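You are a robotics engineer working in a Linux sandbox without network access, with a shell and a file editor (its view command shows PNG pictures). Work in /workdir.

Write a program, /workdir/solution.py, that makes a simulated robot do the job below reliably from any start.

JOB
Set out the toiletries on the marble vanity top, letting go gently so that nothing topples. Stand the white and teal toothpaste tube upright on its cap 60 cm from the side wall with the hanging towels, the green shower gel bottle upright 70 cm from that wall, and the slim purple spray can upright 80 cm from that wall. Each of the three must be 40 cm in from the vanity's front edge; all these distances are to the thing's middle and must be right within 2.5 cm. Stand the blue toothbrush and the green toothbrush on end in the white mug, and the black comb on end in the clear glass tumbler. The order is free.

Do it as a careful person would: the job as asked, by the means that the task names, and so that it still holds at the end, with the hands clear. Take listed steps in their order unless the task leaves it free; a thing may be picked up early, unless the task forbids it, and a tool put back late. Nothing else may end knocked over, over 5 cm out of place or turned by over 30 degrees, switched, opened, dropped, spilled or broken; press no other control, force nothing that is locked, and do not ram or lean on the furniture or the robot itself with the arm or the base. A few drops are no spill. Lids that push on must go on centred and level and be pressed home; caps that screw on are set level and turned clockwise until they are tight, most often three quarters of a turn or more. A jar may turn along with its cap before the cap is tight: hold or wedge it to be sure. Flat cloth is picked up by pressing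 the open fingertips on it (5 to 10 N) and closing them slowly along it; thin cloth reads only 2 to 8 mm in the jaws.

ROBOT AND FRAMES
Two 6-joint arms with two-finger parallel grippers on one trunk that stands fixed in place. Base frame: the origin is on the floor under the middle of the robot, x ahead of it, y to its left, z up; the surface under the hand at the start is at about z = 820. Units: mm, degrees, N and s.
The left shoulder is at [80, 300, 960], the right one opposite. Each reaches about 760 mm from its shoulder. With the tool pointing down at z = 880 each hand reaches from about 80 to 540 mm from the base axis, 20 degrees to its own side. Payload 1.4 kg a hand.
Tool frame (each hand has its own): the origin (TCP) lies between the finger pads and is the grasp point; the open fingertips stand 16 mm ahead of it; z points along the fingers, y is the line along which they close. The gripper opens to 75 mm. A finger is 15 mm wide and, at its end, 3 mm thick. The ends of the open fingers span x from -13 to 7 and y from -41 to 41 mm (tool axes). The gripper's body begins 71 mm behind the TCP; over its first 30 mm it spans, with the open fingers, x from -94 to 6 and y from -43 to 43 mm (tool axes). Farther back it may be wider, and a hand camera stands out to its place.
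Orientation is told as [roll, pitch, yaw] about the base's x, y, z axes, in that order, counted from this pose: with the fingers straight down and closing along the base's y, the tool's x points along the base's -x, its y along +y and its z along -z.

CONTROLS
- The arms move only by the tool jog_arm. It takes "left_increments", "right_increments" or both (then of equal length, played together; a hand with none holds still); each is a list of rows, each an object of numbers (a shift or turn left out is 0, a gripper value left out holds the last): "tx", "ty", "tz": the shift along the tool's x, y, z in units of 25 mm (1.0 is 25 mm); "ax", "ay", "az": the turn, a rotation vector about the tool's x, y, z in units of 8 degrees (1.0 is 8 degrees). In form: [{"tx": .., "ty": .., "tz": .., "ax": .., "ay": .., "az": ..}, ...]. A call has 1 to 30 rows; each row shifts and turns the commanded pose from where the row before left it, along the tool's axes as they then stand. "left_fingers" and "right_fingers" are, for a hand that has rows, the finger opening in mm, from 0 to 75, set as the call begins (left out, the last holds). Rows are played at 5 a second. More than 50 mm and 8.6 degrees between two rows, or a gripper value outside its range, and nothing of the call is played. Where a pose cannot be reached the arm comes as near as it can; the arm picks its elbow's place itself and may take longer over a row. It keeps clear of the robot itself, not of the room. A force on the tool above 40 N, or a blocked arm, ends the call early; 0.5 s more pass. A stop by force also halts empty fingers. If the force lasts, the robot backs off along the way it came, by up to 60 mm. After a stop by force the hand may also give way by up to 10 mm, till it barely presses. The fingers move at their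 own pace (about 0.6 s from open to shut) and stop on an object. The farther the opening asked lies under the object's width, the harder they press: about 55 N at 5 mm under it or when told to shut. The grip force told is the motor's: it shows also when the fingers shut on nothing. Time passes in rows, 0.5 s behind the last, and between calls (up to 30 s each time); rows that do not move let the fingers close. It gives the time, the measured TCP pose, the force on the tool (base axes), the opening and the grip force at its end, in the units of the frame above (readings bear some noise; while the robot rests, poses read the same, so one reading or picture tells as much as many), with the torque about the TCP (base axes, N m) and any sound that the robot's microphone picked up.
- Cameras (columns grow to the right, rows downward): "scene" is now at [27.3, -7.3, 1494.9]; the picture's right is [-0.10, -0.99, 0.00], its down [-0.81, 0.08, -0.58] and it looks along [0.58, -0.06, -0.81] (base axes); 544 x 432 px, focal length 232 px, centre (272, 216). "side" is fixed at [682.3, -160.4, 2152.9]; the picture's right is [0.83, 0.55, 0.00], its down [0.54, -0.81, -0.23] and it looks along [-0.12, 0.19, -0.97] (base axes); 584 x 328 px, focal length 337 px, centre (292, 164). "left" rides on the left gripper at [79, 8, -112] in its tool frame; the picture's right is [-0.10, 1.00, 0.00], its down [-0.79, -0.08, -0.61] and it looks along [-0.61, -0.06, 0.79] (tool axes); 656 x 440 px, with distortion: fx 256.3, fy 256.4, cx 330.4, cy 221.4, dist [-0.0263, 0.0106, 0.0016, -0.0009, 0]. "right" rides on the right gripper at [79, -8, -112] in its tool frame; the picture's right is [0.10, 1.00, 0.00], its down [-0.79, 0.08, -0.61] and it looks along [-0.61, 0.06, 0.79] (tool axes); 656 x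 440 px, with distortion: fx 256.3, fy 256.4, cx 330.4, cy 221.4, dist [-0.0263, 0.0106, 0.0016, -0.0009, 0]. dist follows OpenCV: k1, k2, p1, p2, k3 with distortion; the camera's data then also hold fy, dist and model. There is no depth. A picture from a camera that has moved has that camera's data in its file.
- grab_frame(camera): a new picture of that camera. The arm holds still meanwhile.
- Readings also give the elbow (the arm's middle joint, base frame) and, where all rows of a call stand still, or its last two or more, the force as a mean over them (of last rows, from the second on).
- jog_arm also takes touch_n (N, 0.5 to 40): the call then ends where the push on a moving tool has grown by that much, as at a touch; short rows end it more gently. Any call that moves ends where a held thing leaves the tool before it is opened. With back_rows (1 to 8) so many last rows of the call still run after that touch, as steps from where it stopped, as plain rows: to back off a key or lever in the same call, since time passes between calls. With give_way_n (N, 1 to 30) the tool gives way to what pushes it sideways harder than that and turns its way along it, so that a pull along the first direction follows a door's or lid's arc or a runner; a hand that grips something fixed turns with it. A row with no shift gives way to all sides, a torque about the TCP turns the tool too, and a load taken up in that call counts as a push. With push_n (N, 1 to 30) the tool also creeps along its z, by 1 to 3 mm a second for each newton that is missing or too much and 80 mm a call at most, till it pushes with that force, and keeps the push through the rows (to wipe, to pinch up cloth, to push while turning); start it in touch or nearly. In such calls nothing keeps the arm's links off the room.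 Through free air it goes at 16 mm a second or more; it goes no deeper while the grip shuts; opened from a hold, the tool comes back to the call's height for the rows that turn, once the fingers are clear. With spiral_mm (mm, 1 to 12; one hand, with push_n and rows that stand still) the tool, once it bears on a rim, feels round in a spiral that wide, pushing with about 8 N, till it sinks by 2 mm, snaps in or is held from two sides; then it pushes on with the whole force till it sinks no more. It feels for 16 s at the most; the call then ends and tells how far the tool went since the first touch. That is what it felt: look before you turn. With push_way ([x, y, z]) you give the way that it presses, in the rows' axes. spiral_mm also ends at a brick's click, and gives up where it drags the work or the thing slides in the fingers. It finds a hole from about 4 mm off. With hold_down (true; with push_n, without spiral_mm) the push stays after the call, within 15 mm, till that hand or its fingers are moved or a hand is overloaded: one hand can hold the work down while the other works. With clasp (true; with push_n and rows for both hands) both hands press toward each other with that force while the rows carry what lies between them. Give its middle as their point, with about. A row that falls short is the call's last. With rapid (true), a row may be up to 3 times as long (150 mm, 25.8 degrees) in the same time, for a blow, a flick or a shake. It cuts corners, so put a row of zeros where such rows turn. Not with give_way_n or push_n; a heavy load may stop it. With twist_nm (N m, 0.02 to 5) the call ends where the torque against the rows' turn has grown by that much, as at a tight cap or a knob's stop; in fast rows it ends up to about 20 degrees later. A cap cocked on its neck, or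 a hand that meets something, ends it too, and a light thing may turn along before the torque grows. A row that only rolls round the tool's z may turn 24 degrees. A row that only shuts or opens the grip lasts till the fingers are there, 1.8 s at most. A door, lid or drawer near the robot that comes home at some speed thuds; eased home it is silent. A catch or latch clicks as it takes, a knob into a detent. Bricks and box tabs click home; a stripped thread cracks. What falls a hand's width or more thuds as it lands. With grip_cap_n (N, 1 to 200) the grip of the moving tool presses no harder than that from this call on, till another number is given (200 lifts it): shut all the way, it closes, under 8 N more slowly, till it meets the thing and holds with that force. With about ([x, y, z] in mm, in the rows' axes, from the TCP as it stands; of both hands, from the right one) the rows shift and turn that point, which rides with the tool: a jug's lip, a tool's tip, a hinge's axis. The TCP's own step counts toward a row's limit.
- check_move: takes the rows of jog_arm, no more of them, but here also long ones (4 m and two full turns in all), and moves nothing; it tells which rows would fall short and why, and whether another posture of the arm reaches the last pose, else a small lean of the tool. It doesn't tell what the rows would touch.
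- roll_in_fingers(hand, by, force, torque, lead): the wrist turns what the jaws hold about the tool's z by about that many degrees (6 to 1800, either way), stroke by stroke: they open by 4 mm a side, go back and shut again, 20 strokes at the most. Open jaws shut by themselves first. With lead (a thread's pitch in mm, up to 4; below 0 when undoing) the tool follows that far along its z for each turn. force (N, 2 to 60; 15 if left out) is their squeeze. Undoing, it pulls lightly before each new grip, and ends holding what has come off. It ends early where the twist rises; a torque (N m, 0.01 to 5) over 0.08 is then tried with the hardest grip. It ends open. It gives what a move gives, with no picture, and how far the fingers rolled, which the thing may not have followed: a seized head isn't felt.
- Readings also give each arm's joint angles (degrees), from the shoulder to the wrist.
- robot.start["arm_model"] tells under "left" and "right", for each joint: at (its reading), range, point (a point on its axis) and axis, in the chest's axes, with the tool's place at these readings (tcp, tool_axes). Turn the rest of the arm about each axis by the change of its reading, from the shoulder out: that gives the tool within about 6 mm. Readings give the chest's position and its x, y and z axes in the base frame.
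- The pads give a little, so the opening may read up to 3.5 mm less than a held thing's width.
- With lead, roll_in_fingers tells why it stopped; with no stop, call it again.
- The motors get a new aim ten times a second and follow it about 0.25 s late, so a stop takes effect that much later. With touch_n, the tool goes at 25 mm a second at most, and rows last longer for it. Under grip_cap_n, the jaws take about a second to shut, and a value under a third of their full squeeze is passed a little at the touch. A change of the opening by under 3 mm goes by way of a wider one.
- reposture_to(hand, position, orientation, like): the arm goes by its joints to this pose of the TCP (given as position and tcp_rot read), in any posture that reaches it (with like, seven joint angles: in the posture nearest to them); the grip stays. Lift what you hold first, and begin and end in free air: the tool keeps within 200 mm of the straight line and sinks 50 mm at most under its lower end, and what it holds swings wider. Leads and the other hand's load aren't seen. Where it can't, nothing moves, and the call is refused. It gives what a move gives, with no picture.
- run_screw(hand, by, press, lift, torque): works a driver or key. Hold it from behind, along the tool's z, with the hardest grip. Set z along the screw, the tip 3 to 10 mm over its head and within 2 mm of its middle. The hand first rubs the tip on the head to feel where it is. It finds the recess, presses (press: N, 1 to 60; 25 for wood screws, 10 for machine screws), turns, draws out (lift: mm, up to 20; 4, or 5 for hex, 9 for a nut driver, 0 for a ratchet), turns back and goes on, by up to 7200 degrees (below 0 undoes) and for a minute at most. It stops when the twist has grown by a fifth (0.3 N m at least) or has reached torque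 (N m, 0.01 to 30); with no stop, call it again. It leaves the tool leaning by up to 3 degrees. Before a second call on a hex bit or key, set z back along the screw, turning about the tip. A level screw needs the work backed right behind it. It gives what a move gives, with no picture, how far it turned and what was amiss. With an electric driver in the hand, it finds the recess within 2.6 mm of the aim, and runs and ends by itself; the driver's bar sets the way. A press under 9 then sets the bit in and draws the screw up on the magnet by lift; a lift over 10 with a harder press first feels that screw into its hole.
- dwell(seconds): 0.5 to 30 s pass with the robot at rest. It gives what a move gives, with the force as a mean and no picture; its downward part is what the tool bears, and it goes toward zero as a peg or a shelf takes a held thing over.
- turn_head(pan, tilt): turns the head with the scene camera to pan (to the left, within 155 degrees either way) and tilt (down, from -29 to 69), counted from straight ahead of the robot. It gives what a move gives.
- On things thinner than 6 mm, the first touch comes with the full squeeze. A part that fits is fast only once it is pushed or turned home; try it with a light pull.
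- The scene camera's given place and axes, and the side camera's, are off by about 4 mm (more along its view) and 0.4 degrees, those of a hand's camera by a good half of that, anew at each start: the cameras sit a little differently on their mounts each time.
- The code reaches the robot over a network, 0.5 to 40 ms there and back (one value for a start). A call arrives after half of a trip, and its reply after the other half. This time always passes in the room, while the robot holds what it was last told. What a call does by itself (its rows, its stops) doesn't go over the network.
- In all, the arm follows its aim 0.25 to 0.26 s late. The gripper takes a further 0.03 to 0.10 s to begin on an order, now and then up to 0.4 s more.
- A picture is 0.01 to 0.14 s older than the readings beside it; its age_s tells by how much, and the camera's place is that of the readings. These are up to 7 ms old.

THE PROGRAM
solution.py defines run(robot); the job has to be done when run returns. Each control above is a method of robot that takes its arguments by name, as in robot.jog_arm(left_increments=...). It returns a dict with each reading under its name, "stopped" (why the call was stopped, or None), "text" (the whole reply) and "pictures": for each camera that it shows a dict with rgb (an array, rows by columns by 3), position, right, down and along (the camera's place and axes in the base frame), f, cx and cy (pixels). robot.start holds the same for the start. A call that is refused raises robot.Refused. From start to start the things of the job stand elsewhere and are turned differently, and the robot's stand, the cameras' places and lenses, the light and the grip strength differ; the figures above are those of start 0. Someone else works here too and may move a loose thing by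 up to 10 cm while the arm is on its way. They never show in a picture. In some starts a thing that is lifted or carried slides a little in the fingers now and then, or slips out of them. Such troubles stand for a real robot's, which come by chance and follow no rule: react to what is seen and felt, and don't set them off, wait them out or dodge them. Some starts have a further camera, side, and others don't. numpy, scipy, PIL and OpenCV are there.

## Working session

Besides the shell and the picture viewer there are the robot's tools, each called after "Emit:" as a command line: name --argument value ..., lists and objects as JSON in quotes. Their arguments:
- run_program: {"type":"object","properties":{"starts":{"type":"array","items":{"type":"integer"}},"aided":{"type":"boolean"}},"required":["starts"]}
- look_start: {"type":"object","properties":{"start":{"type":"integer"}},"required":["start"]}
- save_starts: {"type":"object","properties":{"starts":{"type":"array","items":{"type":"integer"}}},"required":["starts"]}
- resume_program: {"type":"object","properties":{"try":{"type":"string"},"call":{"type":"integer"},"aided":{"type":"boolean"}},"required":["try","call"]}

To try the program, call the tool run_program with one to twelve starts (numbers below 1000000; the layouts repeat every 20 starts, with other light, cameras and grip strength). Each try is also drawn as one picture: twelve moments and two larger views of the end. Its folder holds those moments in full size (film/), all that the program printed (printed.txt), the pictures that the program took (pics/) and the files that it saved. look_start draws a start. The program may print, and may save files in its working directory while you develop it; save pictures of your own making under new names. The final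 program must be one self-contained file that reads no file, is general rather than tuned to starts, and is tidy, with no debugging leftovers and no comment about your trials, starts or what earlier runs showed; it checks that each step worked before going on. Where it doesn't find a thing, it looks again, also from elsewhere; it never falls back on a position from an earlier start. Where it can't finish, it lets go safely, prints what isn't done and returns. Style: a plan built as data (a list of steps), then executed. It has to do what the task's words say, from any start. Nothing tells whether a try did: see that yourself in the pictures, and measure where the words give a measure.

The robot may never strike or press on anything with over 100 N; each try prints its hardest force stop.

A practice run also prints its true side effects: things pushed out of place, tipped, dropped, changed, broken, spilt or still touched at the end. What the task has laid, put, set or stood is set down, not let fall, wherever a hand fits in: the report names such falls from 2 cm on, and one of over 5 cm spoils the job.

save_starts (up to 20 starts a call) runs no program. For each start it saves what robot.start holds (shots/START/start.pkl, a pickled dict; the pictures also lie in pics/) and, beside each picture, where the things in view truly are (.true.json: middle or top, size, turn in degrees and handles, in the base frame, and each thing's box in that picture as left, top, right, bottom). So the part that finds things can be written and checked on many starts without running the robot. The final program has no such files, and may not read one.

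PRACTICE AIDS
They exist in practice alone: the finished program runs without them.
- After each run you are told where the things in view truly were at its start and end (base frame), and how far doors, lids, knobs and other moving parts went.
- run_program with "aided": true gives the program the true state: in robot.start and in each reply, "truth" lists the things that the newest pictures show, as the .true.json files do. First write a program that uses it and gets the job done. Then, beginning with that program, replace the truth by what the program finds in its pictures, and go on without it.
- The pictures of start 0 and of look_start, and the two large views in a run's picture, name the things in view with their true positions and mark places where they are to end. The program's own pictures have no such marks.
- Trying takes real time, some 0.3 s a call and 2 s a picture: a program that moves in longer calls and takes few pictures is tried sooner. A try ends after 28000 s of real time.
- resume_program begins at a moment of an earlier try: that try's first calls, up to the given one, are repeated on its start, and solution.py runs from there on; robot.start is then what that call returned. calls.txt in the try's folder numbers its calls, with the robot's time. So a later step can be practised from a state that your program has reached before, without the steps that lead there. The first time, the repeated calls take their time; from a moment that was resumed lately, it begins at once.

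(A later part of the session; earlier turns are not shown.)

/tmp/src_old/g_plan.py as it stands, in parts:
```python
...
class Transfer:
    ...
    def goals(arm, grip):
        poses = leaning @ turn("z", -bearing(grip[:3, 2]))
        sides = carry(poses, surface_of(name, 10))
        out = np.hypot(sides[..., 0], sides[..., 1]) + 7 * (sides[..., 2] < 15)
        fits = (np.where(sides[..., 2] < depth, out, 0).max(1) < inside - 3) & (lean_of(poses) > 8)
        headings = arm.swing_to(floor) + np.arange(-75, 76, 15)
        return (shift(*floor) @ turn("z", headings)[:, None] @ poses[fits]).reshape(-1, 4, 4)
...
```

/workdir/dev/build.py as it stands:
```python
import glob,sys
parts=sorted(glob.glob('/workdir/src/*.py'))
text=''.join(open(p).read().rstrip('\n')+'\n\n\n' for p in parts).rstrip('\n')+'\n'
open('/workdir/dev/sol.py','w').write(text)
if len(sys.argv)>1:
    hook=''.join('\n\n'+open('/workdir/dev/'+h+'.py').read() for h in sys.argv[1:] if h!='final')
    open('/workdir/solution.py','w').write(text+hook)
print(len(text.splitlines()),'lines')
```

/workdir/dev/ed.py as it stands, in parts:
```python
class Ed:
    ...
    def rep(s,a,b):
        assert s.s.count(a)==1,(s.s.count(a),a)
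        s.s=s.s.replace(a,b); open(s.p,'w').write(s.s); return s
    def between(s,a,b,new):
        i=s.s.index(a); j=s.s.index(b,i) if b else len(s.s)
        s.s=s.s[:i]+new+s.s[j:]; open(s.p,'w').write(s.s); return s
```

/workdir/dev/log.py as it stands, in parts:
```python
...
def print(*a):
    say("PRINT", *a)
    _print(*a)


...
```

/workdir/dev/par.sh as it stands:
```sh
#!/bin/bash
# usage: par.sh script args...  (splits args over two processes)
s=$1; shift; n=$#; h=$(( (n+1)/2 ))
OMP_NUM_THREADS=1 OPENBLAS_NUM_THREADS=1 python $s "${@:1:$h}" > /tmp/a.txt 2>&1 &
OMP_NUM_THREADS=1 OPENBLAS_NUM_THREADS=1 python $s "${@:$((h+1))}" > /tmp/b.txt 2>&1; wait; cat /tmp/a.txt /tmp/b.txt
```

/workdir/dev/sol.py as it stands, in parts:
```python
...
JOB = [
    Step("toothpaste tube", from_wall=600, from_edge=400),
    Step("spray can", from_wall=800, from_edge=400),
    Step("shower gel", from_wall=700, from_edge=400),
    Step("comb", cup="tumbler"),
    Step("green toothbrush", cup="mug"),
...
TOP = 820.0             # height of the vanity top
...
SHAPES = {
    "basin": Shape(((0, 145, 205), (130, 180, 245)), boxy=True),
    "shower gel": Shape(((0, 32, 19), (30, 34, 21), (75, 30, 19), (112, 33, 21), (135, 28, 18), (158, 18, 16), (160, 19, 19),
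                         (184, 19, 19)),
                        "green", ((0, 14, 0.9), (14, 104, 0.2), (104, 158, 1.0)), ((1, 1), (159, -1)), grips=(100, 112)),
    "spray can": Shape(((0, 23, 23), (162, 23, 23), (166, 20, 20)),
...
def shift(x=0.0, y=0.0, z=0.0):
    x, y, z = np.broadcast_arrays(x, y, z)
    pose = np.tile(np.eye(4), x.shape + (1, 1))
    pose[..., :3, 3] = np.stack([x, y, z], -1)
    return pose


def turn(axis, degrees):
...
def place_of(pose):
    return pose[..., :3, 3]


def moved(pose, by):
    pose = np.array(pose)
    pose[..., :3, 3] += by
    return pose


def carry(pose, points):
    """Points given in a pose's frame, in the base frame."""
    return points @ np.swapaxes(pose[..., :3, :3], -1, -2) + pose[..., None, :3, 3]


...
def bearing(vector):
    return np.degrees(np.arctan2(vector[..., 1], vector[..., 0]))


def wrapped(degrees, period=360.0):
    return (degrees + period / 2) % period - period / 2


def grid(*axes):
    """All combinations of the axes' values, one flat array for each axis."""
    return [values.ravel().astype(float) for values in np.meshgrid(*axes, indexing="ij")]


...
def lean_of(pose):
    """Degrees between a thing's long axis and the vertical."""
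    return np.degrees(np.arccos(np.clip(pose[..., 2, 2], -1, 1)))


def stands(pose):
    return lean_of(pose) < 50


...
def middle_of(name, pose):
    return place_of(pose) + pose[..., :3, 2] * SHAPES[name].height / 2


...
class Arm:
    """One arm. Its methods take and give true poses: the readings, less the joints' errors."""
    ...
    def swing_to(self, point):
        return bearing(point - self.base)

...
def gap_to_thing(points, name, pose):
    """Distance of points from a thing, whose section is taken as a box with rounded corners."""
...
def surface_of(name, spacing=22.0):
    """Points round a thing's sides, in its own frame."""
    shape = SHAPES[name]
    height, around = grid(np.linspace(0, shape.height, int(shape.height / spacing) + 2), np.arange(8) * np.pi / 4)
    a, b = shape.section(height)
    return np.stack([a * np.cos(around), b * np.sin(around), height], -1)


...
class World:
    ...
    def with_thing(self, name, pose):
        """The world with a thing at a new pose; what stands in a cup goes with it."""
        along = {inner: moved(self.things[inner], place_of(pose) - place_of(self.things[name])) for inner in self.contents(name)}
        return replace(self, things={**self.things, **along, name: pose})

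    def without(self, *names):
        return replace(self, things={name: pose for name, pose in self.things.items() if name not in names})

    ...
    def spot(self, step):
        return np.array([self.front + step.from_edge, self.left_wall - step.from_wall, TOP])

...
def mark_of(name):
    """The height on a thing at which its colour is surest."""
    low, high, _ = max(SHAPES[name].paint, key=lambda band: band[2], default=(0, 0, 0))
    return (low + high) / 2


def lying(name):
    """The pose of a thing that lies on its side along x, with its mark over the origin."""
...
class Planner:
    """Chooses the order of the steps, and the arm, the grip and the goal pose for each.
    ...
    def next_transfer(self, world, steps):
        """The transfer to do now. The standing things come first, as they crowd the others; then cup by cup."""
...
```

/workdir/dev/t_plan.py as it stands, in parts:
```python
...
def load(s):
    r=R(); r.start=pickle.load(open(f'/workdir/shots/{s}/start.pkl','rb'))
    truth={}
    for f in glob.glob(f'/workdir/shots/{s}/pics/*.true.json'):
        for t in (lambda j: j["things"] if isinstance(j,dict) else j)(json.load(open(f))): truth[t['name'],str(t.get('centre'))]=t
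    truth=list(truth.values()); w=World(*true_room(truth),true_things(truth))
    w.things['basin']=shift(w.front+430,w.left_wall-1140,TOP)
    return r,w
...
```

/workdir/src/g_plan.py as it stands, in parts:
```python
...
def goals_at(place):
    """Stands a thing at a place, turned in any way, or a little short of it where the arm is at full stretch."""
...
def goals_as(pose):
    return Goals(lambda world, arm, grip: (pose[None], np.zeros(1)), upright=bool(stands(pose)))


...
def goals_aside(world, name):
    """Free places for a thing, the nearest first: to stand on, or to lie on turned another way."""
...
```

Emit:
run_program --starts '[400,406,408,412,413,415]'

```text
start 400: the program ran to its end; ended at 642 s after 549 calls; force stops 0; side effects: none; picture: runs/028_start400/film.png
truly, at the start (base frame, mm): shower gel bottle middle [736.0, 210.0, 908.0], turned 0.0 degrees; vanity top top [880.0, 480.0, 820.0], turned -90.0 degrees; hair spray can middle [620.0, 66.0, 897.0], turned 64.0 degrees; toothpaste tube middle [597.0, 241.0, 902.0], turned 164.0 degrees; toothbrush middle [520.0, 23.0, 828.0], turned -90.0 degrees; mug middle [616.0, -53.0, 867.0], turned 30.0 degrees; toothbrush middle [450.0, 23.0, 828.0], turned -90.0 degrees; comb middle [445.0, -203.0, 822.0], turned 66.0 degrees; tumbler middle [577.0, -358.0, 866.0], turned -27.0 degrees; right vanity drawer middle [516.0, -278.0, 732.0], slid to 0.0 (shut 0.0, open 300.0); middle vanity drawer middle [517.0, 260.0, 733.0], slid to 0.0 (shut 0.0, open 300.0); lid middle [620.0, 66.0, 964.0], turned 64.0 degrees; nail brush middle [700.0, 453.0, 837.0], turned -90.0 degrees; shower gel bottle flip lid middle [736.0, 210.0, 1000.0], turned to -0.0 degrees (shut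 0.0, open 150.0); door lever middle [125.0, -619.0, 972.0], turned to -0.0 degrees (shut 0.0, open 35.0)
truly, at the end (base frame, mm): shower gel bottle middle [805.0, 253.0, 908.0], turned -4.0 degrees; vanity top top [880.0, 480.0, 820.0], turned -90.0 degrees; hair spray can middle [800.0, 153.0, 897.0], turned 72.0 degrees; toothpaste tube middle [800.0, 350.0, 902.0], turned -176.0 degrees; toothbrush middle [624.0, -45.0, 919.0], turned 33.0 degrees; mug middle [616.0, -52.0, 867.0], turned 31.0 degrees; toothbrush middle [607.0, -89.0, 920.0], turned -78.0 degrees; comb middle [600.0, -366.0, 906.0], turned -17.0 degrees; tumbler middle [577.0, -358.0, 866.0], turned -27.0 degrees; door lever middle [125.0, -619.0, 972.0], turned to -0.0 degrees (shut 0.0, open 35.0); right vanity drawer middle [516.0, -278.0, 732.0], slid to 0.0 (shut 0.0, open 300.0); middle vanity drawer middle [517.0, 260.0, 733.0], slid to 0.0 (shut 0.0, open 300.0)
truly, parts that move: right vanity drawer slides from 0 (shut) to 300 (open) mm: 0 at the start, 0 to 0 on the way, 0 at the end; middle vanity drawer slides from 0 (shut) to 300 (open) mm: 0 at the start, 0 to 0 on the way, 0 at the end; shower gel bottle flip lid turns from 0 (shut) to 150 (open) degrees: -0 at the start, -0 to -0 on the way, -0 at the end; door lever turns from 0 (shut) to 35 (open) degrees: -0 at the start, -0 to -0 on the way, -0 at the end; light switch turns from -5 (shut) to 5 (open) degrees: 5 at the start, 5 to 5 on the way, 5 at the end; fan switch turns from -5 (shut) to 5 (open) degrees: -5 at the start, -5 to -5 on the way, -5 at the end; latch bolt slides from 0 (shut) to 14 (open) mm: -0 at the start, -0 to -0 on the way, -0 at the end; left vanity drawer slides from 0 (shut) to 220 (open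) mm: 0 at the start, 0 to 0 on the way, 0 at the end
All six things are in their places.

start 406: the program ran to its end; ended at 556 s after 467 calls; force stops 0; side effects: none; picture: runs/028_start406/film.png
truly, at the start (base frame, mm): shower gel bottle middle [678.0, 548.0, 908.0], turned 0.0 degrees; vanity top top [830.0, 530.0, 820.0], turned -90.0 degrees; hair spray can middle [586.0, 370.0, 897.0], turned -81.0 degrees; toothpaste tube middle [388.0, 403.0, 902.0], turned -29.0 degrees; toothbrush middle [533.0, 268.0, 828.0], turned 18.0 degrees; mug middle [512.0, 101.0, 867.0], turned 13.0 degrees; toothbrush middle [400.0, 258.0, 828.0], turned -90.0 degrees; comb middle [400.0, 38.0, 822.0], turned -90.0 degrees; tumbler middle [519.0, -74.0, 866.0], turned 151.0 degrees; right vanity drawer middle [466.0, -228.0, 732.0], slid to 0.0 (shut 0.0, open 300.0); left vanity drawer middle [468.0, 760.0, 733.0], slid to 0.0 (shut 0.0, open 220.0); middle vanity drawer middle [467.0, 310.0, 733.0], slid to 0.0 (shut 0.0, open 300.0); nail brush middle [650.0, 688.0, 837.0], turned -90.0 degrees
truly, at the end (base frame, mm): shower gel bottle middle [754.0, 299.0, 908.0], turned 6.0 degrees; vanity top top [830.0, 530.0, 820.0], turned -90.0 degrees; hair spray can middle [756.0, 199.0, 897.0], turned -120.0 degrees; toothpaste tube middle [753.0, 398.0, 902.0], turned 11.0 degrees; toothbrush middle [476.0, 76.0, 920.0], turned -107.0 degrees; mug middle [512.0, 101.0, 867.0], turned 13.0 degrees; toothbrush middle [486.0, 76.0, 908.0], turned -126.0 degrees; comb middle [538.0, -89.0, 906.0], turned -40.0 degrees; tumbler middle [519.0, -74.0, 866.0], turned 151.0 degrees; door lever middle [75.0, -569.0, 972.0], turned to -0.0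 degrees (shut 0.0, open 35.0); middle vanity drawer middle [467.0, 310.0, 733.0], slid to 0.0 (shut 0.0, open 300.0); right vanity drawer middle [466.0, -228.0, 732.0], slid to 0.0 (shut 0.0, open 300.0)
truly, parts that move: right vanity drawer slides from 0 (shut) to 300 (open) mm: 0 at the start, 0 to 0 on the way, 0 at the end; left vanity drawer slides from 0 (shut) to 220 (open) mm: 0 at the start, 0 to 0 on the way, 0 at the end; middle vanity drawer slides from 0 (shut) to 300 (open) mm: 0 at the start, 0 to 0 on the way, 0 at the end; door lever turns from 0 (shut) to 35 (open) degrees: -0 at the start, -0 to -0 on the way, -0 at the end; light switch turns from -5 (shut) to 5 (open) degrees: 5 at the start, 5 to 5 on the way, 5 at the end; fan switch turns from -5 (shut) to 5 (open) degrees: -5 at the start, -5 to -5 on the way, -5 at the end; latch bolt slides from 0 (shut) to 14 (open) mm: -0 at the start, -0 to -0 on the way, -0 at the end; shower gel bottle flip lid turns from 0 (shut) to 150 (open) degrees: -0 at the start, -0 to -0 on the way, -0 at the end
All six things are in their places.

start 408: the program ran to its end; ended at 541 s after 459 calls; force stops 0; side effects: none; picture: runs/028_start408/film.png
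truly, at the start (base frame, mm): shower gel bottle middle [516.0, 360.0, 908.0], turned 0.0 degrees; vanity top top [730.0, 430.0, 820.0], turned -90.0 degrees; hair spray can middle [484.0, 242.0, 897.0], turned 92.0 degrees; toothpaste tube middle [422.0, 377.0, 902.0], turned -132.0 degrees; toothbrush middle [370.0, 172.0, 828.0], turned -90.0 degrees; mug middle [499.0, 58.0, 867.0], turned 75.0 degrees; toothbrush middle [300.0, 172.0, 828.0], turned -90.0 degrees; comb middle [307.0, -35.0, 822.0], turned 68.0 degrees; tumbler middle [457.0, -219.0, 866.0], turned 5.0 degrees; right vanity drawer middle [366.0, -328.0, 732.0], slid to 0.0 (shut 0.0, open 300.0); left vanity drawer middle [368.0, 660.0, 733.0], slid to 0.0 (shut 0.0, open 220.0); nail brush middle [550.0, 602.0, 837.0], turned -90.0 degrees; shower gel bottle flip lid middle [516.0, 360.0, 1000.0], turned to -0.0 degrees (shut 0.0, open 150.0); middle vanity drawer middle [367.0, 210.0, 733.0], slid to 0.0 (shut 0.0, open 300.0); lid middle [484.0, 242.0, 964.0], turned 92.0 degrees
truly, at the end (base frame, mm): shower gel bottle middle [653.0, 201.0, 908.0], turned 13.0 degrees; vanity top top [730.0, 430.0, 820.0], turned -90.0 degrees; hair spray can middle [660.0, 99.0, 897.0], turned 74.0 degrees; toothpaste tube middle [662.0, 305.0, 902.0], turned -147.0 degrees; toothbrush middle [477.0, 17.0, 921.0], turned -85.0 degrees; mug middle [499.0, 58.0, 867.0], turned 75.0 degrees; toothbrush middle [490.0, 13.0, 920.0], turned -81.0 degrees; comb middle [443.0, -199.0, 906.0], turned 124.0 degrees; tumbler middle [457.0, -219.0, 866.0], turned 6.0 degrees; right vanity drawer middle [366.0, -328.0, 732.0], slid to 0.0 (shut 0.0, open 300.0); middle vanity drawer middle [367.0, 210.0,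 733.0], slid to 0.0 (shut 0.0, open 300.0); shower gel bottle flip lid middle [653.0, 200.0, 1000.0], turned to -0.0 degrees (shut 0.0, open 150.0)
truly, parts that move: right vanity drawer slides from 0 (shut) to 300 (open) mm: 0 at the start, 0 to 0 on the way, 0 at the end; left vanity drawer slides from 0 (shut) to 220 (open) mm: 0 at the start, 0 to 0 on the way, 0 at the end; shower gel bottle flip lid turns from 0 (shut) to 150 (open) degrees: -0 at the start, -0 to -0 on the way, -0 at the end; middle vanity drawer slides from 0 (shut) to 300 (open) mm: 0 at the start, 0 to 0 on the way, 0 at the end; fan switch turns from -5 (shut) to 5 (open) degrees: -5 at the start, -5 to -5 on the way, -5 at the end; light switch turns from -5 (shut) to 5 (open) degrees: 5 at the start, 5 to 5 on the way, 5 at the end; tap lever turns from 0 (shut) to 24 (open) degrees: -0 at the start, -0 to -0 on the way, -0 at the end; tap temperature collar turns from -45 (shut) to 45 (open) degrees: -0 at the start, -0 to -0 on the way, -0 at the end
All six things are in their places.

start 412: the program ran to its end; ended at 629 s after 533 calls; force stops 0; side effects: none; picture: runs/028_start412/film.png
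truly, at the start (base frame, mm): shower gel bottle middle [652.0, 340.0, 908.0], turned 0.0 degrees; vanity top top [830.0, 530.0, 820.0], turned -90.0 degrees; hair spray can middle [535.0, 181.0, 897.0], turned 179.0 degrees; toothpaste tube middle [455.0, 313.0, 902.0], turned -49.0 degrees; toothbrush middle [470.0, 125.0, 828.0], turned -90.0 degrees; mug middle [552.0, 0.0, 867.0], turned 78.0 degrees; toothbrush middle [400.0, 125.0, 828.0], turned -90.0 degrees; comb middle [397.0, -134.0, 822.0], turned 80.0 degrees; tumbler middle [533.0, -267.0, 866.0], turned -94.0 degrees; right vanity drawer middle [466.0, -228.0, 732.0], slid to 0.0 (shut 0.0, open 300.0); middle vanity drawer middle [467.0, 310.0, 733.0], slid to 0.0 (shut 0.0, open 300.0); lid middle [535.0, 181.0, 964.0], turned 179.0 degrees; shower gel bottle flip lid middle [652.0, 340.0, 1000.0], turned to -0.0 degrees (shut 0.0, open 150.0); door lever middle [75.0, -569.0, 972.0], turned to -0.0 degrees (shut 0.0, open 35.0); nail brush middle [650.0, 555.0, 837.0], turned -90.0 degrees
truly, at the end (base frame, mm): shower gel bottle middle [754.0, 303.0, 908.0], turned 2.0 degrees; vanity top top [830.0, 530.0, 820.0], turned -90.0 degrees; hair spray can middle [753.0, 202.0, 897.0], turned -174.0 degrees; toothpaste tube middle [755.0, 404.0, 902.0], turned -29.0 degrees; toothbrush middle [547.0, -44.0, 918.0], turned -61.0 degrees; mug middle [552.0, 0.0, 867.0], turned 78.0 degrees; toothbrush middle [555.0, -36.0, 908.0], turned -77.0 degrees; comb middle [561.0, -269.0, 906.0], turned -2.0 degrees; tumbler middle [537.0, -268.0, 866.0], turned -94.0 degrees; door lever middle [75.0, -569.0, 972.0], turned to -0.0 degrees (shut 0.0, open 35.0); middle vanity drawer middle [467.0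, 310.0, 733.0], slid to 0.0 (shut 0.0, open 300.0); right vanity drawer middle [466.0, -228.0, 732.0], slid to 0.0 (shut 0.0, open 300.0)
truly, parts that move: right vanity drawer slides from 0 (shut) to 300 (open) mm: 0 at the start, 0 to 0 on the way, 0 at the end; middle vanity drawer slides from 0 (shut) to 300 (open) mm: 0 at the start, 0 to 0 on the way, 0 at the end; shower gel bottle flip lid turns from 0 (shut) to 150 (open) degrees: -0 at the start, -0 to -0 on the way, -0 at the end; door lever turns from 0 (shut) to 35 (open) degrees: -0 at the start, -0 to -0 on the way, -0 at the end; light switch turns from -5 (shut) to 5 (open) degrees: 5 at the start, 5 to 5 on the way, 5 at the end; fan switch turns from -5 (shut) to 5 (open) degrees: -5 at the start, -5 to -5 on the way, -5 at the end; left vanity drawer slides from 0 (shut) to 220 (open) mm: 0 at the start, 0 to 0 on the way, 0 at the end; tap lever turns from 0 (shut) to 24 (open) degrees: -0 at the start, -0 to -0 on the way, -0 at the end
Trouble with the comb: the right arm halted: stopped in row 2 (right hand): the held thing left the tool; the commanded pose is now the measured one.
All six things are in their places.

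start 413: the program ran to its end; ended at 662 s after 535 calls; force stops 0; side effects: none; picture: runs/028_start413/film.png
truly, at the start (base frame, mm): shower gel bottle middle [669.0, 527.0, 908.0], turned 0.0 degrees; vanity top top [730.0, 480.0, 820.0], turned -90.0 degrees; hair spray can middle [470.0, 343.0, 897.0], turned -109.0 degrees; toothpaste tube middle [415.0, 488.0, 902.0], turned 178.0 degrees; toothbrush middle [370.0, 308.0, 828.0], turned -90.0 degrees; mug middle [450.0, 153.0, 867.0], turned 75.0 degrees; toothbrush middle [284.0, 329.0, 828.0], turned 93.0 degrees; comb middle [297.0, 107.0, 822.0], turned 56.0 degrees; tumbler middle [474.0, -23.0, 866.0], turned 119.0 degrees; right vanity drawer middle [366.0, -278.0, 732.0], slid to 0.0 (shut 0.0, open 300.0); middle vanity drawer middle [367.0, 260.0, 733.0], slid to 0.0 (shut 0.0, open 300.0); lid middle [470.0, 343.0, 964.0], turned -109.0 degrees; left vanity drawer middle [368.0, 710.0, 733.0], slid to 0.0 (shut 0.0, open 220.0); shower gel bottle flip lid middle [669.0, 527.0, 1000.0], turned to -0.0 degrees (shut 0.0, open 150.0)
truly, at the end (base frame, mm): shower gel bottle middle [660.0, 245.0, 908.0], turned 0.0 degrees; vanity top top [730.0, 480.0, 820.0], turned -90.0 degrees; hair spray can middle [654.0, 147.0, 897.0], turned -162.0 degrees; toothpaste tube middle [653.0, 346.0, 902.0], turned -173.0 degrees; toothbrush middle [450.0, 116.0, 908.0], turned -84.0 degrees; mug middle [450.0, 153.0, 867.0], turned 75.0 degrees; toothbrush middle [436.0, 115.0, 909.0], turned -83.0 degrees; comb middle [450.0, -26.0, 906.0], turned 7.0 degrees; tumbler middle [474.0, -23.0, 866.0], turned 119.0 degrees; right vanity drawer middle [366.0, -278.0, 732.0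], slid to 0.0 (shut 0.0, open 300.0); middle vanity drawer middle [367.0, 260.0, 733.0], slid to 0.0 (shut 0.0, open 300.0); shower gel bottle flip lid middle [660.0, 244.0, 1000.0], turned to -0.0 degrees (shut 0.0, open 150.0)
truly, parts that move: right vanity drawer slides from 0 (shut) to 300 (open) mm: 0 at the start, 0 to 0 on the way, 0 at the end; middle vanity drawer slides from 0 (shut) to 300 (open) mm: 0 at the start, 0 to 0 on the way, 0 at the end; left vanity drawer slides from 0 (shut) to 220 (open) mm: 0 at the start, 0 to 0 on the way, 0 at the end; shower gel bottle flip lid turns from 0 (shut) to 150 (open) degrees: -0 at the start, -0 to -0 on the way, -0 at the end; light switch turns from -5 (shut) to 5 (open) degrees: 5 at the start, 5 to 5 on the way, 5 at the end; fan switch turns from -5 (shut) to 5 (open) degrees: -5 at the start, -5 to -5 on the way, -5 at the end; tap lever turns from 0 (shut) to 24 (open) degrees: -0 at the start, -0 to -0 on the way, -0 at the end; tap temperature collar turns from -45 (shut) to 45 (open) degrees: -0 at the start, -0 to -0 on the way, -0 at the end
Trouble with the green toothbrush: the green toothbrush is no longer as it was seen.
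All six things are in their places.

start 415: the program ran to its end; ended at 683 s after 590 calls; force stops 0; side effects: none; picture: runs/028_start415/film.png
truly, at the start (base frame, mm): shower gel bottle middle [599.0, 318.0, 908.0], turned 0.0 degrees; vanity top top [780.0, 480.0, 820.0], turned -90.0 degrees; hair spray can middle [525.0, 67.0, 897.0], turned 163.0 degrees; toothpaste tube middle [399.0, 394.0, 902.0], turned 11.0 degrees; toothbrush middle [417.0, 138.0, 828.0], turned 128.0 degrees; mug middle [496.0, -83.0, 867.0], turned -9.0 degrees; toothbrush middle [320.0, 120.0, 828.0], turned -90.0 degrees; comb middle [320.0, -100.0, 822.0], turned -90.0 degrees; tumbler middle [418.0, -226.0, 866.0], turned -28.0 degrees; right vanity drawer middle [416.0, -278.0, 732.0], slid to 0.0 (shut 0.0, open 300.0); left vanity drawer middle [418.0, 710.0, 733.0], slid to 0.0 (shut 0.0, open 220.0); nail brush middle [570.0, 550.0, 837.0], turned -90.0 degrees; middle vanity drawer middle [417.0, 260.0, 733.0], slid to 0.0 (shut 0.0, open 300.0); door lever middle [25.0, -619.0, 972.0], turned to -0.0 degrees (shut 0.0, open 35.0); shower gel bottle flip lid middle [599.0, 318.0, 1000.0], turned to -0.0 degrees (shut 0.0, open 150.0); lid middle [525.0, 67.0, 964.0], turned 163.0 degrees
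truly, at the end (base frame, mm): shower gel bottle middle [703.0, 250.0, 908.0], turned -13.0 degrees; vanity top top [780.0, 480.0, 820.0], turned -90.0 degrees; hair spray can middle [704.0, 147.0, 897.0], turned -173.0 degrees; toothpaste tube middle [704.0, 349.0, 902.0], turned 2.0 degrees; toothbrush middle [466.0, -97.0, 908.0], turned -140.0 degrees; mug middle [498.0, -81.0, 867.0], turned -5.0 degrees; toothbrush middle [481.0, -53.0, 905.0], turned 71.0 degrees; comb middle [443.0, -225.0, 906.0], turned -178.0 degrees; tumbler middle [419.0, -226.0, 866.0], turned -29.0 degrees; door lever middle [25.0, -619.0, 972.0], turned to -0.0 degrees (shut 0.0, open 35.0); right vanity drawer middle [416.0, -278.0, 732.0], slid to 0.0 (shut 0.0, open 300.0); middle vanity drawer middle [417.0, 260.0, 733.0], slid to 0.0 (shut 0.0, open 300.0)
truly, parts that move: right vanity drawer slides from 0 (shut) to 300 (open) mm: 0 at the start, 0 to 0 on the way, 0 at the end; left vanity drawer slides from 0 (shut) to 220 (open) mm: 0 at the start, 0 to 0 on the way, 0 at the end; middle vanity drawer slides from 0 (shut) to 300 (open) mm: 0 at the start, 0 to 0 on the way, 0 at the end; door lever turns from 0 (shut) to 35 (open) degrees: -0 at the start, -0 to -0 on the way, -0 at the end; shower gel bottle flip lid turns from 0 (shut) to 150 (open) degrees: -0 at the start, -0 to -0 on the way, -0 at the end; light switch turns from -5 (shut) to 5 (open) degrees: 5 at the start, 5 to 5 on the way, 5 at the end; fan switch turns from -5 (shut) to 5 (open) degrees: -5 at the start, -5 to -5 on the way, -5 at the end; tap lever turns from 0 (shut) to 24 (open) degrees: -0 at the start, -0 to -0 on the way, -0 at the end
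All six things are in their places.
```

```bash
cd /workdir/dev; cat lib.py | head -70; cat truthlib.py; sed -n '/^#469 /,/^#580 /p' ../runs/027_start310/jogs.txt | cut -c1-150 | awk 'NR%3==1' | head -40
```

```text
import sys,pickle,time,json,glob; sys.path.insert(0,'/workdir/dev')
from sol import *
exec(open('/workdir/dev/truthlib.py').read())
np.set_printoptions(precision=1,suppress=True,linewidth=200)
class R: pass
def load_run(run):
    d=pickle.load(open(sorted(glob.glob(f'/workdir/runs/{run}*/log.pkl'),key=len)[0],'rb'))
    r=R(); r.start=pickle.load(open('/workdir/shots/0/start.pkl','rb')); arms={}
    for h,a in zip(('left','right'),d['arms']):
        arms[h]=Arm(r,h); arms[h].__dict__.update(a); arms[h].set_errors(a['offsets'],a['sag'])
    for s in d['shots']:
        rgb=cv2.imdecode(s['png'],1); P=s['read_pose']
        v=View(dict(rgb=rgb,f=s['focal'][0],fy=s['focal'][1],cx=s['centre'][0]+.5,cy=s['centre'][1]+.5,position=P[:3,3],right=P[:3,0],down=P[:3,1],along=P[:3,2]),arms.get(s['arm']))
        v.pose=(P@d['head_error'] if 'head_error' in d else s['pose']) if not v.arm else v.arm.true_from_read(P@inverse(v.arm.mount))@v.arm.mount@v.arm.mount_error; v.free=np.unpackbits(s['free'])[:rgb.shape[0]*rgb.shape[1]].reshape(rgb.shape[:2]).astype(np.float32); s['view']=v
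    return d['shots'],arms,d
def draw(v,things,z=1,im=None,col=(255,0,0)):
    if im is None: im=cv2.resize(v.rgb,None,fx=z,fy=z,interpolation=cv2.INTER_CUBIC)
    for n,p in things.items():
        sh=SHAPES[n]; t=np.linspace(0,2*np.pi,40); m=np.zeros(im.shape[:2],np.uint8); rings=[]
        for h,a,b in sh.profile:
            c,s=np.cos(t),np.sin(t)
            if sh.boxy: c,s=np.sign(c)*abs(c)**.4,np.sign(s)*abs(s)**.4
            px,dep=v.project(carry(p,np.stack([a*c,b*s,h+0*t],-1))); rings.append(((px+.5)*z-.5,dep))
        if min(d.min() for _,d in rings)<10: continue
        for a,b in zip(rings,rings[1:]): cv2.fillConvexPoly(m,cv2.convexHull(np.vstack([a[0],b[0]]).round().astype(np.int32)),1)
        cs,_=cv2.findContours(m,cv2.RETR_EXTERNAL,cv2.CHAIN_APPROX_NONE)
        for c in cs:
            for q in c[::3,0]: im[q[1],q[0]]=col
    return im
def crop(v,name,pose,size=300,things=None,col=(255,0,0),more=None):
    px,_=v.project(carry(pose,surface_of(name))); c=(px.min(0)+px.max(0))/2; half=min(max((px.max(0)-px.min(0)).max()/2*1.25,20),230); z=size/2/half
    w=View.__new__(View); w.__dict__.update(v.__dict__); M=np.array([[z,0,size/2-z*c[0]],[0,z,size/2-z*c[1]]])
    w.rgb=cv2.warpAffine(v.rgb,M,(size,size),flags=cv2.INTER_CUBIC); w.focal=v.focal*z; w.centre=M[:,:2]@v.centre+M[:,2]
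    im=draw(w,{name:pose} if things is None else things,col=col)
    if more: im=draw(w,more,im=im,col=(0,255,255))
    return np.ascontiguousarray(im[::-1,::-1] if v.arm else im)
def sheet(ims,cols,path):
    ims=list(ims); ims+= [np.zeros_like(ims[0])]*(-len(ims)%cols)
    cv2.imwrite('/workdir/pics/'+path,np.vstack([np.hstack(ims[i:i+cols]) for i in range(0,len(ims),cols)])[...,::-1])
def show_fits(run,idx,path='a.png',size=300,full=False):
    S,arms,d=load_run(run); ims=[]
    for i in idx:
        f=d['fits'][i]
        for k in f['views'][:3]:
            s=S[k]; T=true_things([t for j in f['views'][::-1] for t in S[j]['truth']][::-1]); n=f['name']; p=f['pose'] if f['pose'] is not None else f['guess']
            if full: im=cv2.resize(np.ascontiguousarray(draw(s['view'],{n:p})[::-1,::-1] if s['arm'] else draw(s['view'],{n:p})),(size*3//2,size))
            else: im=crop(s['view'],n,p,size,more={n:T[n]} if n in T and SHAPES[n].stands else None)
            cv2.putText(im,str(i),(3,14),0,.5,(255,255,0),1); ims.append(im)
    sheet(ims,1600//ims[0].shape[1],path)
def unroll(v,n,T):
    sh=SHAPES[n]; to=place_of(v.pose)-place_of(T); to[2]=0; to/=np.linalg.norm(to); side=np.cross(UP,to)
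    h,s=np.meshgrid(np.arange(200,-10,-.5),np.arange(-50,50,.5),indexing='ij')
    loc=T[:3,:3].T@to; a,b=sh.section(h); r=1/np.hypot(loc[0]/a,loc[1]/b)
    P=place_of(T)+h[...,None]*UP+s[...,None]*side+r[...,None]*to
    im=v.sample(v.rgb,v.project(P)[0]).copy()
    for z in range(0,200,20): im[int((200-z)*2),:12]=(255,0,0); cv2.putText(im,str(z),(14,int((200-z)*2)+4),0,.35,(255,255,0),1)
    return im
TRUE_NAMES = {"toothpaste tube": "toothpaste tube", "shower gel bottle": "shower gel", "hair spray can": "spray can",
              "comb": "comb", "mug": "mug", "tumbler": "tumbler", "nail brush": "nail brush", "toothbrush": "toothbrush"}


def true_things(truth):
    out, brushes = {}, []
    for t in truth:
        n = TRUE_NAMES.get(t["name"])
        if not n:
            continue
        c, yaw = np.array(t["centre"], float), t["yaw"]
        if n in ("toothbrush", "comb"):
            L = t["size"][0]
            if abs(t.get("tilt", 0)) > 20 and t["foot_top_z"][1] > 880:
                pose = shift(*c) @ turn("z", yaw) @ turn("y", 90 - t["tilt"]) @ turn("z", 90) @ shift(z=-L / 2)
            else:
                pose = shift(c[0], c[1], TOP + (5 if n == "toothbrush" else 2)) @ turn("z", yaw) @ turn("y", 90) @ turn("z", 90) @ shift(z=-L / 2)
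            if n == "toothbrush":
                brushes.append(pose)
            else:
                out[n] = pose
        else:
            if n == "mug":
                c[:2] -= 18.5 * np.array([np.cos(np.radians(yaw)), np.sin(np.radians(yaw))])
            out[n] = shift(c[0], c[1], t["foot_top_z"][0]) @ turn("z", yaw)
    brushes.sort(key=lambda p: middle_of("green toothbrush", p)[0])
    out.update(zip(("green toothbrush", "blue toothbrush"), brushes))
    return out


def true_room(truth):
    top = [t for t in truth if t["name"] == "vanity top"][0]["top"]
    return top[0] - 480, top[1] + 470, top[1] + 470 - 1550


def pose_error(name, pose, truth):
    """Short text: the middle's error, and the error of the heading."""
    ts = [t for t in truth if TRUE_NAMES.get(t["name"], "?").split()[-1] == name.split()[-1]]
    if not ts:
        return "?"
    m = middle_of(name, pose)
    t = min(ts, key=lambda t: np.linalg.norm(t["centre"] - m))
    c = np.array(t["centre"], float)
    if name == "mug":
        c[:2] -= 18.5 * np.array([np.cos(np.radians(t["yaw"])), np.sin(np.radians(t["yaw"]))])
    c[2] += {"shower gel": 4.5, "spray can": 6, "mug": 0.5}.get(name, 0) * (t.get("tilt", 0) < 45)
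    e = m - c
    text = "%d,%d,%d" % tuple(np.round(e))
    if "handles" in t and "toothb" in name:
        text += " h%d,%d,%d" % tuple(np.round(carry(pose, np.array([[0, 0, 57.]]))[0] - t["handles"][0]))
    elif name == "comb":
        axis = (turn("z", t["yaw"]) @ turn("y", 90 - t.get("tilt", 0)))[:3, 2]
        text += " a%d" % round(np.degrees(np.arccos(np.clip(abs(axis @ pose[:3, 2]), -1, 1))))
    elif name == "mug":
        text += " y%d" % round(wrapped(bearing(pose[:3, 0]) - t["yaw"]))
    elif SHAPES[name].flat and stands(pose):
        text += " y%d" % round(wrapped(bearing(pose[:3, 0]) - t["yaw"], 180))
    if SHAPES[name].stands and (t.get("tilt", 0) > 1 or lean_of(pose) > 1):
        text += " t%d/%d" % (lean_of(pose), t.get("tilt", 0))
    return text
```

```bash
cd /workdir/dev; cat t_plan.py | head -40; (EV=topple timeout 560 ./par.sh mock.py 0 3 7 11 21 25 28 34 42 46 49 53 2>&1 | cut -c1-330)
```

```text
import sys,pickle,time,json,glob; sys.path.insert(0,'/workdir/dev')
from sol import *
exec(open('/workdir/dev/truthlib.py').read())
np.set_printoptions(precision=1,suppress=True,linewidth=200)
class R: pass
def load(s):
    r=R(); r.start=pickle.load(open(f'/workdir/shots/{s}/start.pkl','rb'))
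    truth={}
    for f in glob.glob(f'/workdir/shots/{s}/pics/*.true.json'):
        for t in (lambda j: j["things"] if isinstance(j,dict) else j)(json.load(open(f))): truth[t['name'],str(t.get('centre'))]=t
    truth=list(truth.values()); w=World(*true_room(truth),true_things(truth))
    w.things['basin']=shift(w.front+430,w.left_wall-1140,TOP)
    return r,w
if __name__=='__main__':
  for s in map(int,sys.argv[1:]):
    r,w=load(s); arms=[Arm(r,h) for h in ('left','right')]; t=time.time(); left=list(JOB); line=''
    for _ in range(12):
        if not left: break
        T=Planner(arms).next_transfer(w,left); bold=T is None
        T=T or Planner(arms,True).next_transfer(w,left)
        if T is None: line+=' STUCK'; break
        a=T.start@T.grip; b=T.goal@T.grip; st=[x for x in left if x.thing==T.thing][0]
        goal=T.goal
        if T.goals.cup:
            c=place_of(w.things[T.goals.cup]); u=goal[:3,2]*(1,1,0); u/=np.linalg.norm(u); k=30 if 'tooth' in T.thing else 24
            goal=shift(*(c-k*u+8*UP))@leaning_along(2*k*u+87*UP)@turn('z',bearing(u)+90)
        done=T.goals.cup or (not st.cup and np.linalg.norm(place_of(goal)-w.spot(st))<1)
        if st.cup or not done or T.merit<20: line+=' %s%s%s %s %d/%d h%d p%d;'%('BOLD ' if bold else '','' if done else '*',T.thing[:3],T.arm.side[0],T.ease,T.merit,T.grip[2,3],round(lean_of(a)-90))
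        if done: left.remove(st)
        w=w.with_thing(T.thing,goal)
    print(s,'t%d'%(time.time()-t),line,flush=True)
0 t243 c285 [('toothpaste tube', array([792., 280.]), -44)]  tooL23 T:toothpaste tube: the left arm halted: slip. shoL23 sprL19 comR20 greL19 bluR10 bluL17 Not done: toothpaste tube, shower gel.
3 t28 c249 [('toothpaste tube', array([674., 365.]), 52)]  tooL17 T:toothpaste tube: the left arm halted: slip. shoL23 sprL23 comR19 greL21 bluL19 Not done: toothpaste tube.
7 t28 c287 [('toothpaste tube', array([410., 469.]), 108)]  sprL23 shoL23 tooL12 T:toothpaste tube: the left arm halted: slip. tooL17 comR5 greL17 bluL14 OK
11 t30 c285 [('toothpaste tube', array([508., 393.]), 111)]  sprL23 tooL15 T:toothpaste tube: the left arm halted: slip. shoL23 tooL16 comR20 greL21 bluL10 OK
21 t40 c316 [('spray can', array([516.,  93.]), 151)]  shoL23 tooL17 sprL20 T:spray can: the left arm halted: slip. comR18 greL19 bluL15 sprR6 sprL23 OK
25 t32 c286 [('spray can', array([526., 367.]), 138)]  sprL23 T:spray can: the left arm halted: slip. tooL13 shoL14 comR13 greL18 bluL18 sprL-16 OK
28 t312 c247 [('spray can', array([590., 251.]), 24)]  sprL23 T:spray can: the left arm halted: slip. tooL17 shoL23 comL10 greL21 bluL20 Not done: toothpaste tube, spray can.
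34 t40 c311 [('spray can', array([523., 111.]), 97)] {'green toothbrush': -4} shoL23 tooL17 sprL23 T:spray can: the left arm halted: slip. sprL11 comR22 comR15 greL13 bluL17 OK
42 t29 c248 [('shower gel', array([642., 255.]), -156)]  sprL18 shoL18 T:shower gel: the left arm halted: slip. tooL20 comR13 greL19 bluL17 Not done: shower gel.
46 t30 c247 [('shower gel', array([733., 502.]), -24)]  sprL22 tooL17 shoL22 T:shower gel: the left arm halted: slip. comL9 greL16 bluL20 Not done: shower gel.
49 t28 c249 [('shower gel', array([671., 595.]), 96)]  tooL15 sprL23 shoL23 T:shower gel: the left arm halted: slip. comR19 greL20 bluL12 Not done: shower gel.
53 t38 c282 [('shower gel', array([629., 443.]), -121)]  sprL23 tooL18 shoL23 T:shower gel: the left arm halted: slip. comR21 comR14 greL20 bluL16 Not done: shower gel.
```

```bash
cd /workdir/dev; cat > t_top.py <<'E'
"""planner-only: topple a standing thing on its way. usage: t_top.py N... (N = layout + 20*k)"""
from t_plan import *
import os
def scatter(w,n,c,rng):
    for _ in range(300):
        q=shift(*(c*(1,1,0)+rng.normal(size=3)*(12,12,0)))@turn('z',rng.uniform(0,360))@lying(n)@shift(z=mark_of(n))@shift(z=0)
        q=moved(q,(c-place_of(q))*(1,1,0)+rng.normal(size=3)*(12,12,0))
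        pts=carry(q,surface_of(n))
        if min(gap_to_thing(pts,o,a).min() for o,a in w.without(n).things.items())>6 and pts[:,0].min()>w.front: return q
def play(N):
    r,w=load(N%20); rng=np.random.default_rng(N); arms=[Arm(r,h) for h in ('left','right')]; P=[Planner(arms),Planner(arms,True)]
    w.things.setdefault('nail brush',shift(w.front+300,650,TOP)@turn('z',90))
    victim=JOB[N//20%3].thing; left=list(JOB[:3]); line=''; fell=False; t=time.time()
    for _ in range(9):
        if not left: break
        T=P[0].next_transfer(w,left); bold=T is None
        T=T or P[1].next_transfer(w,left)
        if T is None:
            if 'comb' not in w.things: break
            w=w.without('comb','green toothbrush','blue toothbrush'); line+=' (cups)'; continue
        if T.thing==victim and not fell:
            k=rng.uniform(0,1)**1.5; q=scatter(w,victim,place_of(T.start)*(1-k)+place_of(T.goal)*k,rng); fell=True
            if q is None: return
            w=w.with_thing(victim,q); m=middle_of(victim,q); line+=' [%s %d,%d dir %d]'%(victim[:3],m[0],m[1],wrapped(bearing(q[:3,2])-arms[0].swing_to(m))); continue
        st=[x for x in left if x.thing==T.thing][0]; done=stands(T.goal) and np.linalg.norm(place_of(T.goal)-w.spot(st))<12
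        a=T.start@T.grip
        if not stands(T.start): line+=' %s%s%s e%d h%d p%d s%d'%('B' if bold else '',T.arm.side[0].upper(),'=' if done else '^' if stands(T.goal) else '~',T.ease,T.grip[2,3],round(lean_of(a)-90),np.degrees(np.arcsin(abs(a[2,1]))))
        if done: left.remove(st)
        w=w.with_thing(T.thing,T.goal)
    print(N,'FAIL' if left else 'ok','t%d'%(time.time()-t),line,flush=True)
for N in map(int,sys.argv[1:]): play(N)
E
sed -i 's/^if __name__/if __name__/' t_plan.py; timeout 570 ./par.sh t_top.py $(seq 1 2 59) | sort -n | cut -c1-150 > /tmp/top0.txt; cat /tmp/top0.txt; grep -c ok /tmp/top0.txt
```

```text
1 ok t20  [too 617,317 dir 110] BL= e-15 h112 p65 s23
3 FAIL t10  [too 504,186 dir -159] (cups)
5 ok t8  [too 649,337 dir -120] L= e6 h115 p65 s3
7 ok t6  [too 492,462 dir 87] L= e16 h113 p73 s3
9 ok t26  [too 624,274 dir -99] (cups) BL^ e-12 h85 p65 s23
11 FAIL t14  [too 451,297 dir -175] (cups)
13 FAIL t14  [too 680,437 dir 15] (cups)
15 FAIL t16  [too 492,339 dir -159] (cups)
17 FAIL t18  [too 670,413 dir 66] (cups)
19 ok t21  [too 578,264 dir 115] L= e15 h113 p74 s0
21 FAIL t14  [spr 633,87 dir -112] (cups)
23 ok t18  [spr 590,89 dir -103] (cups) BL= e-22 h112 p57 s24
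25 FAIL t94  [spr 683,325 dir -1] (cups)
27 FAIL t8  [spr 709,152 dir -11] (cups)
29 ok t15  [spr 535,299 dir 46] L= e16 h112 p78 s12
31 FAIL t18  [spr 742,145 dir 6] (cups)
33 FAIL t15  [spr 464,240 dir -139] (cups)
35 FAIL t20  [spr 627,113 dir 53] (cups)
37 ok t24  [spr 593,209 dir 124] L= e-2 h112 p74 s3
39 ok t20  [spr 561,-28 dir -89] BL= e-11 h112 p66 s24
41 FAIL t13  [sho 811,228 dir -48] (cups)
43 FAIL t10  [sho 654,236 dir -142] (cups)
45 FAIL t7  [sho 618,365 dir -178] (cups)
47 FAIL t8  [sho 772,278 dir -10] (cups)
49 FAIL t15  [sho 616,349 dir -128] (cups)
51 FAIL t18  [sho 777,211 dir -13] (cups)
53 FAIL t12  [sho 747,598 dir 14] (cups)
55 FAIL t14  [sho 584,288 dir 178] (cups)
57 FAIL t49  [sho 606,354 dir 136] (cups)
59 ok t15  [sho 646,291 dir 125] BL= e-19 h112 p57 s24
10
```

```bash
cd /workdir/dev; python - <<'E'
from ed import Ed
g=Ed('g_')
g.rep('''    heights = shape.grips if to_stand else np.linspace(0.1, 0.9, 7) * shape.height
    cants = [0] if shape.boxy else np.arange(-most_cant, most_cant + 1, 4)
    height, dip, cant, roll = grid(heights, np.arange(-24, 25, 8), cants, (0,) if to_stand else (0, 180))
''','''    shares, slant = ((0.3, 0.45, 0.6), 2) if shape.stands else (np.linspace(0.1, 0.9, 7), 1)    # the thick allow more slant
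    heights = shape.grips if to_stand else np.multiply(shares, shape.height)
    cants = [0] if shape.boxy else slant * np.arange(-most_cant, most_cant + 1, 4)
    height, dip, cant, roll = grid(heights, slant * np.arange(-24, 25, 8), cants, (0,) if to_stand else (0, 180))
''')
g.between('def goals_aside','def wrist_strain','''def goals_aside(world, name, upright):
    """Free places for a thing, the nearest first: to stand on, or to lie on turned another way."""
    pose, others = world.things[name], world.without(name).things
    middle = middle_of(name, pose)
    x, y, angle = grid(world.front + np.array([70, 130, 200]), np.arange(-350, 551, 75), [0] if upright else np.arange(-135, 136, 45))
    poses = shift(x, y, TOP) if upright else shift(x, y, middle[2]) @ turn("z", angle) @ moved(pose, -middle)
    points = carry(poses, surface_of(name))
    room = np.min([gap_to_thing(points, other, at) for other, at in others.items()] + [points[..., 0] - world.front + 20], (0, 2))
    effort = np.hypot(x - middle[0], y - middle[1]) + 0.7 * np.abs(angle)
    chosen = [i for i in np.argsort(effort) if room[i] > 45 and effort[i] > 40]
    return [goals_at(place_of(poses[i])) if upright else goals_as(poses[i]) for i in chosen]


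''')
g.rep('''        choices = [[(name, goals) for goals in goals_aside(world, name)[:24]] for name in movable]
''','''        choices = [[(name, goals) for goals in goals_aside(world, name, upright)[:24]]
                   for name in movable for upright in {SHAPES[name].stands, bool(stands(world.things[name]))}]
''')
Ed('h_').rep("*goals_aside(self.world, name)[:12]]","*goals_aside(self.world, name, move.goals.upright and SHAPES[name].stands)[:12]]")
E
cat ed.py; python build.py; sed -n '/^def goals_aside/,/^class Planner/p' ../src/g_plan.py | head -24;  timeout 575 ./par.sh t_top.py $(seq 1 2 59) | sort -n | cut -c1-150 > /tmp/top1.txt; cat /tmp/top1.txt; grep -c ok /tmp/top1.txt
```

```text
class Ed:
    def __init__(s,name):
        import glob
        s.p=glob.glob(f'/workdir/src/{name}*.py')[0]; s.s=open(s.p).read()
    def rep(s,a,b):
        assert s.s.count(a)==1,(s.s.count(a),a)
        s.s=s.s.replace(a,b); open(s.p,'w').write(s.s); return s
    def between(s,a,b,new):
        i=s.s.index(a); j=s.s.index(b,i) if b else len(s.s)
        s.s=s.s[:i]+new+s.s[j:]; open(s.p,'w').write(s.s); return s
1896 lines
def goals_aside(world, name, upright):
    """Free places for a thing, the nearest first: to stand on, or to lie on turned another way."""
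    pose, others = world.things[name], world.without(name).things
    middle = middle_of(name, pose)
    x, y, angle = grid(world.front + np.array([70, 130, 200]), np.arange(-350, 551, 75), [0] if upright else np.arange(-135, 136, 45))
    poses = shift(x, y, TOP) if upright else shift(x, y, middle[2]) @ turn("z", angle) @ moved(pose, -middle)
    points = carry(poses, surface_of(name))
    room = np.min([gap_to_thing(points, other, at) for other, at in others.items()] + [points[..., 0] - world.front + 20], (0, 2))
    effort = np.hypot(x - middle[0], y - middle[1]) + 0.7 * np.abs(angle)
    chosen = [i for i in np.argsort(effort) if room[i] > 45 and effort[i] > 40]
    return [goals_at(place_of(poses[i])) if upright else goals_as(poses[i]) for i in chosen]


def wrist_strain(arm, tools):
    return 0.03 * np.abs(arm.joints_for(tools)[..., 4:]).sum(-1)


class Planner:
1 ok t12  [too 617,317 dir 110] L~ e11 h76 p61 s15 L= e15 h102 p66 s0
3 ok t13  [too 504,186 dir -159] L~ e19 h76 p66 s0 L= e15 h102 p66 s0
5 ok t10  [too 649,337 dir -120] L~ e10 h101 p61 s15 L= e17 h112 p79 s7
7 ok t8  [too 492,462 dir 87] L= e14 h87 p65 s7
9 ok t17  [too 624,274 dir -99] L~ e-3 h49 p72 s15 L= e15 h102 p66 s0
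11 ok t21  [too 451,297 dir -175] L~ e23 h74 p82 s0 L= e16 h102 p66 s0
13 ok t14  [too 680,437 dir 15] L~ e11 h69 p50 s7 L= e13 h112 p72 s15
15 ok t17  [too 492,339 dir -159] L~ e23 h74 p82 s0 L= e15 h102 p66 s0
17 ok t16  [too 670,413 dir 66] L~ e0 h72 p65 s23 L= e13 h87 p65 s7
19 ok t20  [too 578,264 dir 115] L= e15 h102 p66 s0
21 FAIL t25  [spr 633,87 dir -112] (cups)
23 ok t29  [spr 590,89 dir -103] L~ e-15 h49 p55 s32 L~ e20 h74 p82 s7 L= e18 h112 p82 s7
25 ok t9  [spr 683,325 dir -1] L~ e13 h49 p58 s0 L~ e0 h49 p74 s15 L= e15 h90 p72 s7
27 ok t9  [spr 709,152 dir -11] BL~ e-13 h49 p40 s15 L= e14 h112 p72 s7
29 ok t14  [spr 535,299 dir 46] L= e13 h112 p74 s15
31 FAIL t26  [spr 742,145 dir 6] (cups)
33 ok t28  [spr 464,240 dir -139] L~ e17 h74 p90 s0 L= e5 h112 p58 s0
35 ok t16  [spr 627,113 dir 53] L~ e-8 h74 p61 s24 L= e18 h112 p82 s7
37 ok t19  [spr 593,209 dir 124] L~ e12 h74 p68 s15 L= e16 h90 p72 s7
39 ok t20  [spr 561,-28 dir -89] L= e-11 h112 p66 s24
41 FAIL t18  [sho 811,228 dir -48] (cups)
43 ok t11  [sho 654,236 dir -142] L~ e8 h110 p55 s16 L= e16 h100 p74 s0
45 ok t8  [sho 618,365 dir -178] L~ e0 h55 p58 s0 L= e15 h100 p72 s7
47 FAIL t14  [sho 772,278 dir -10] (cups)
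49 ok t14  [sho 616,349 dir -128] L~ e-2 h110 p61 s24 L= e16 h100 p72 s7
51 FAIL t23  [sho 777,211 dir -13] (cups)
53 FAIL t17  [sho 747,598 dir 14] (cups)
55 ok t17  [sho 584,288 dir 178] L~ e19 h110 p74 s0 L= e16 h100 p74 s0
57 ok t20  [sho 606,354 dir 136] L~ e12 h82 p58 s0 L= e16 h100 p74 s0
59 ok t14  [sho 646,291 dir 125] L~ e12 h110 p57 s7 L= e15 h100 p72 s7
24
```

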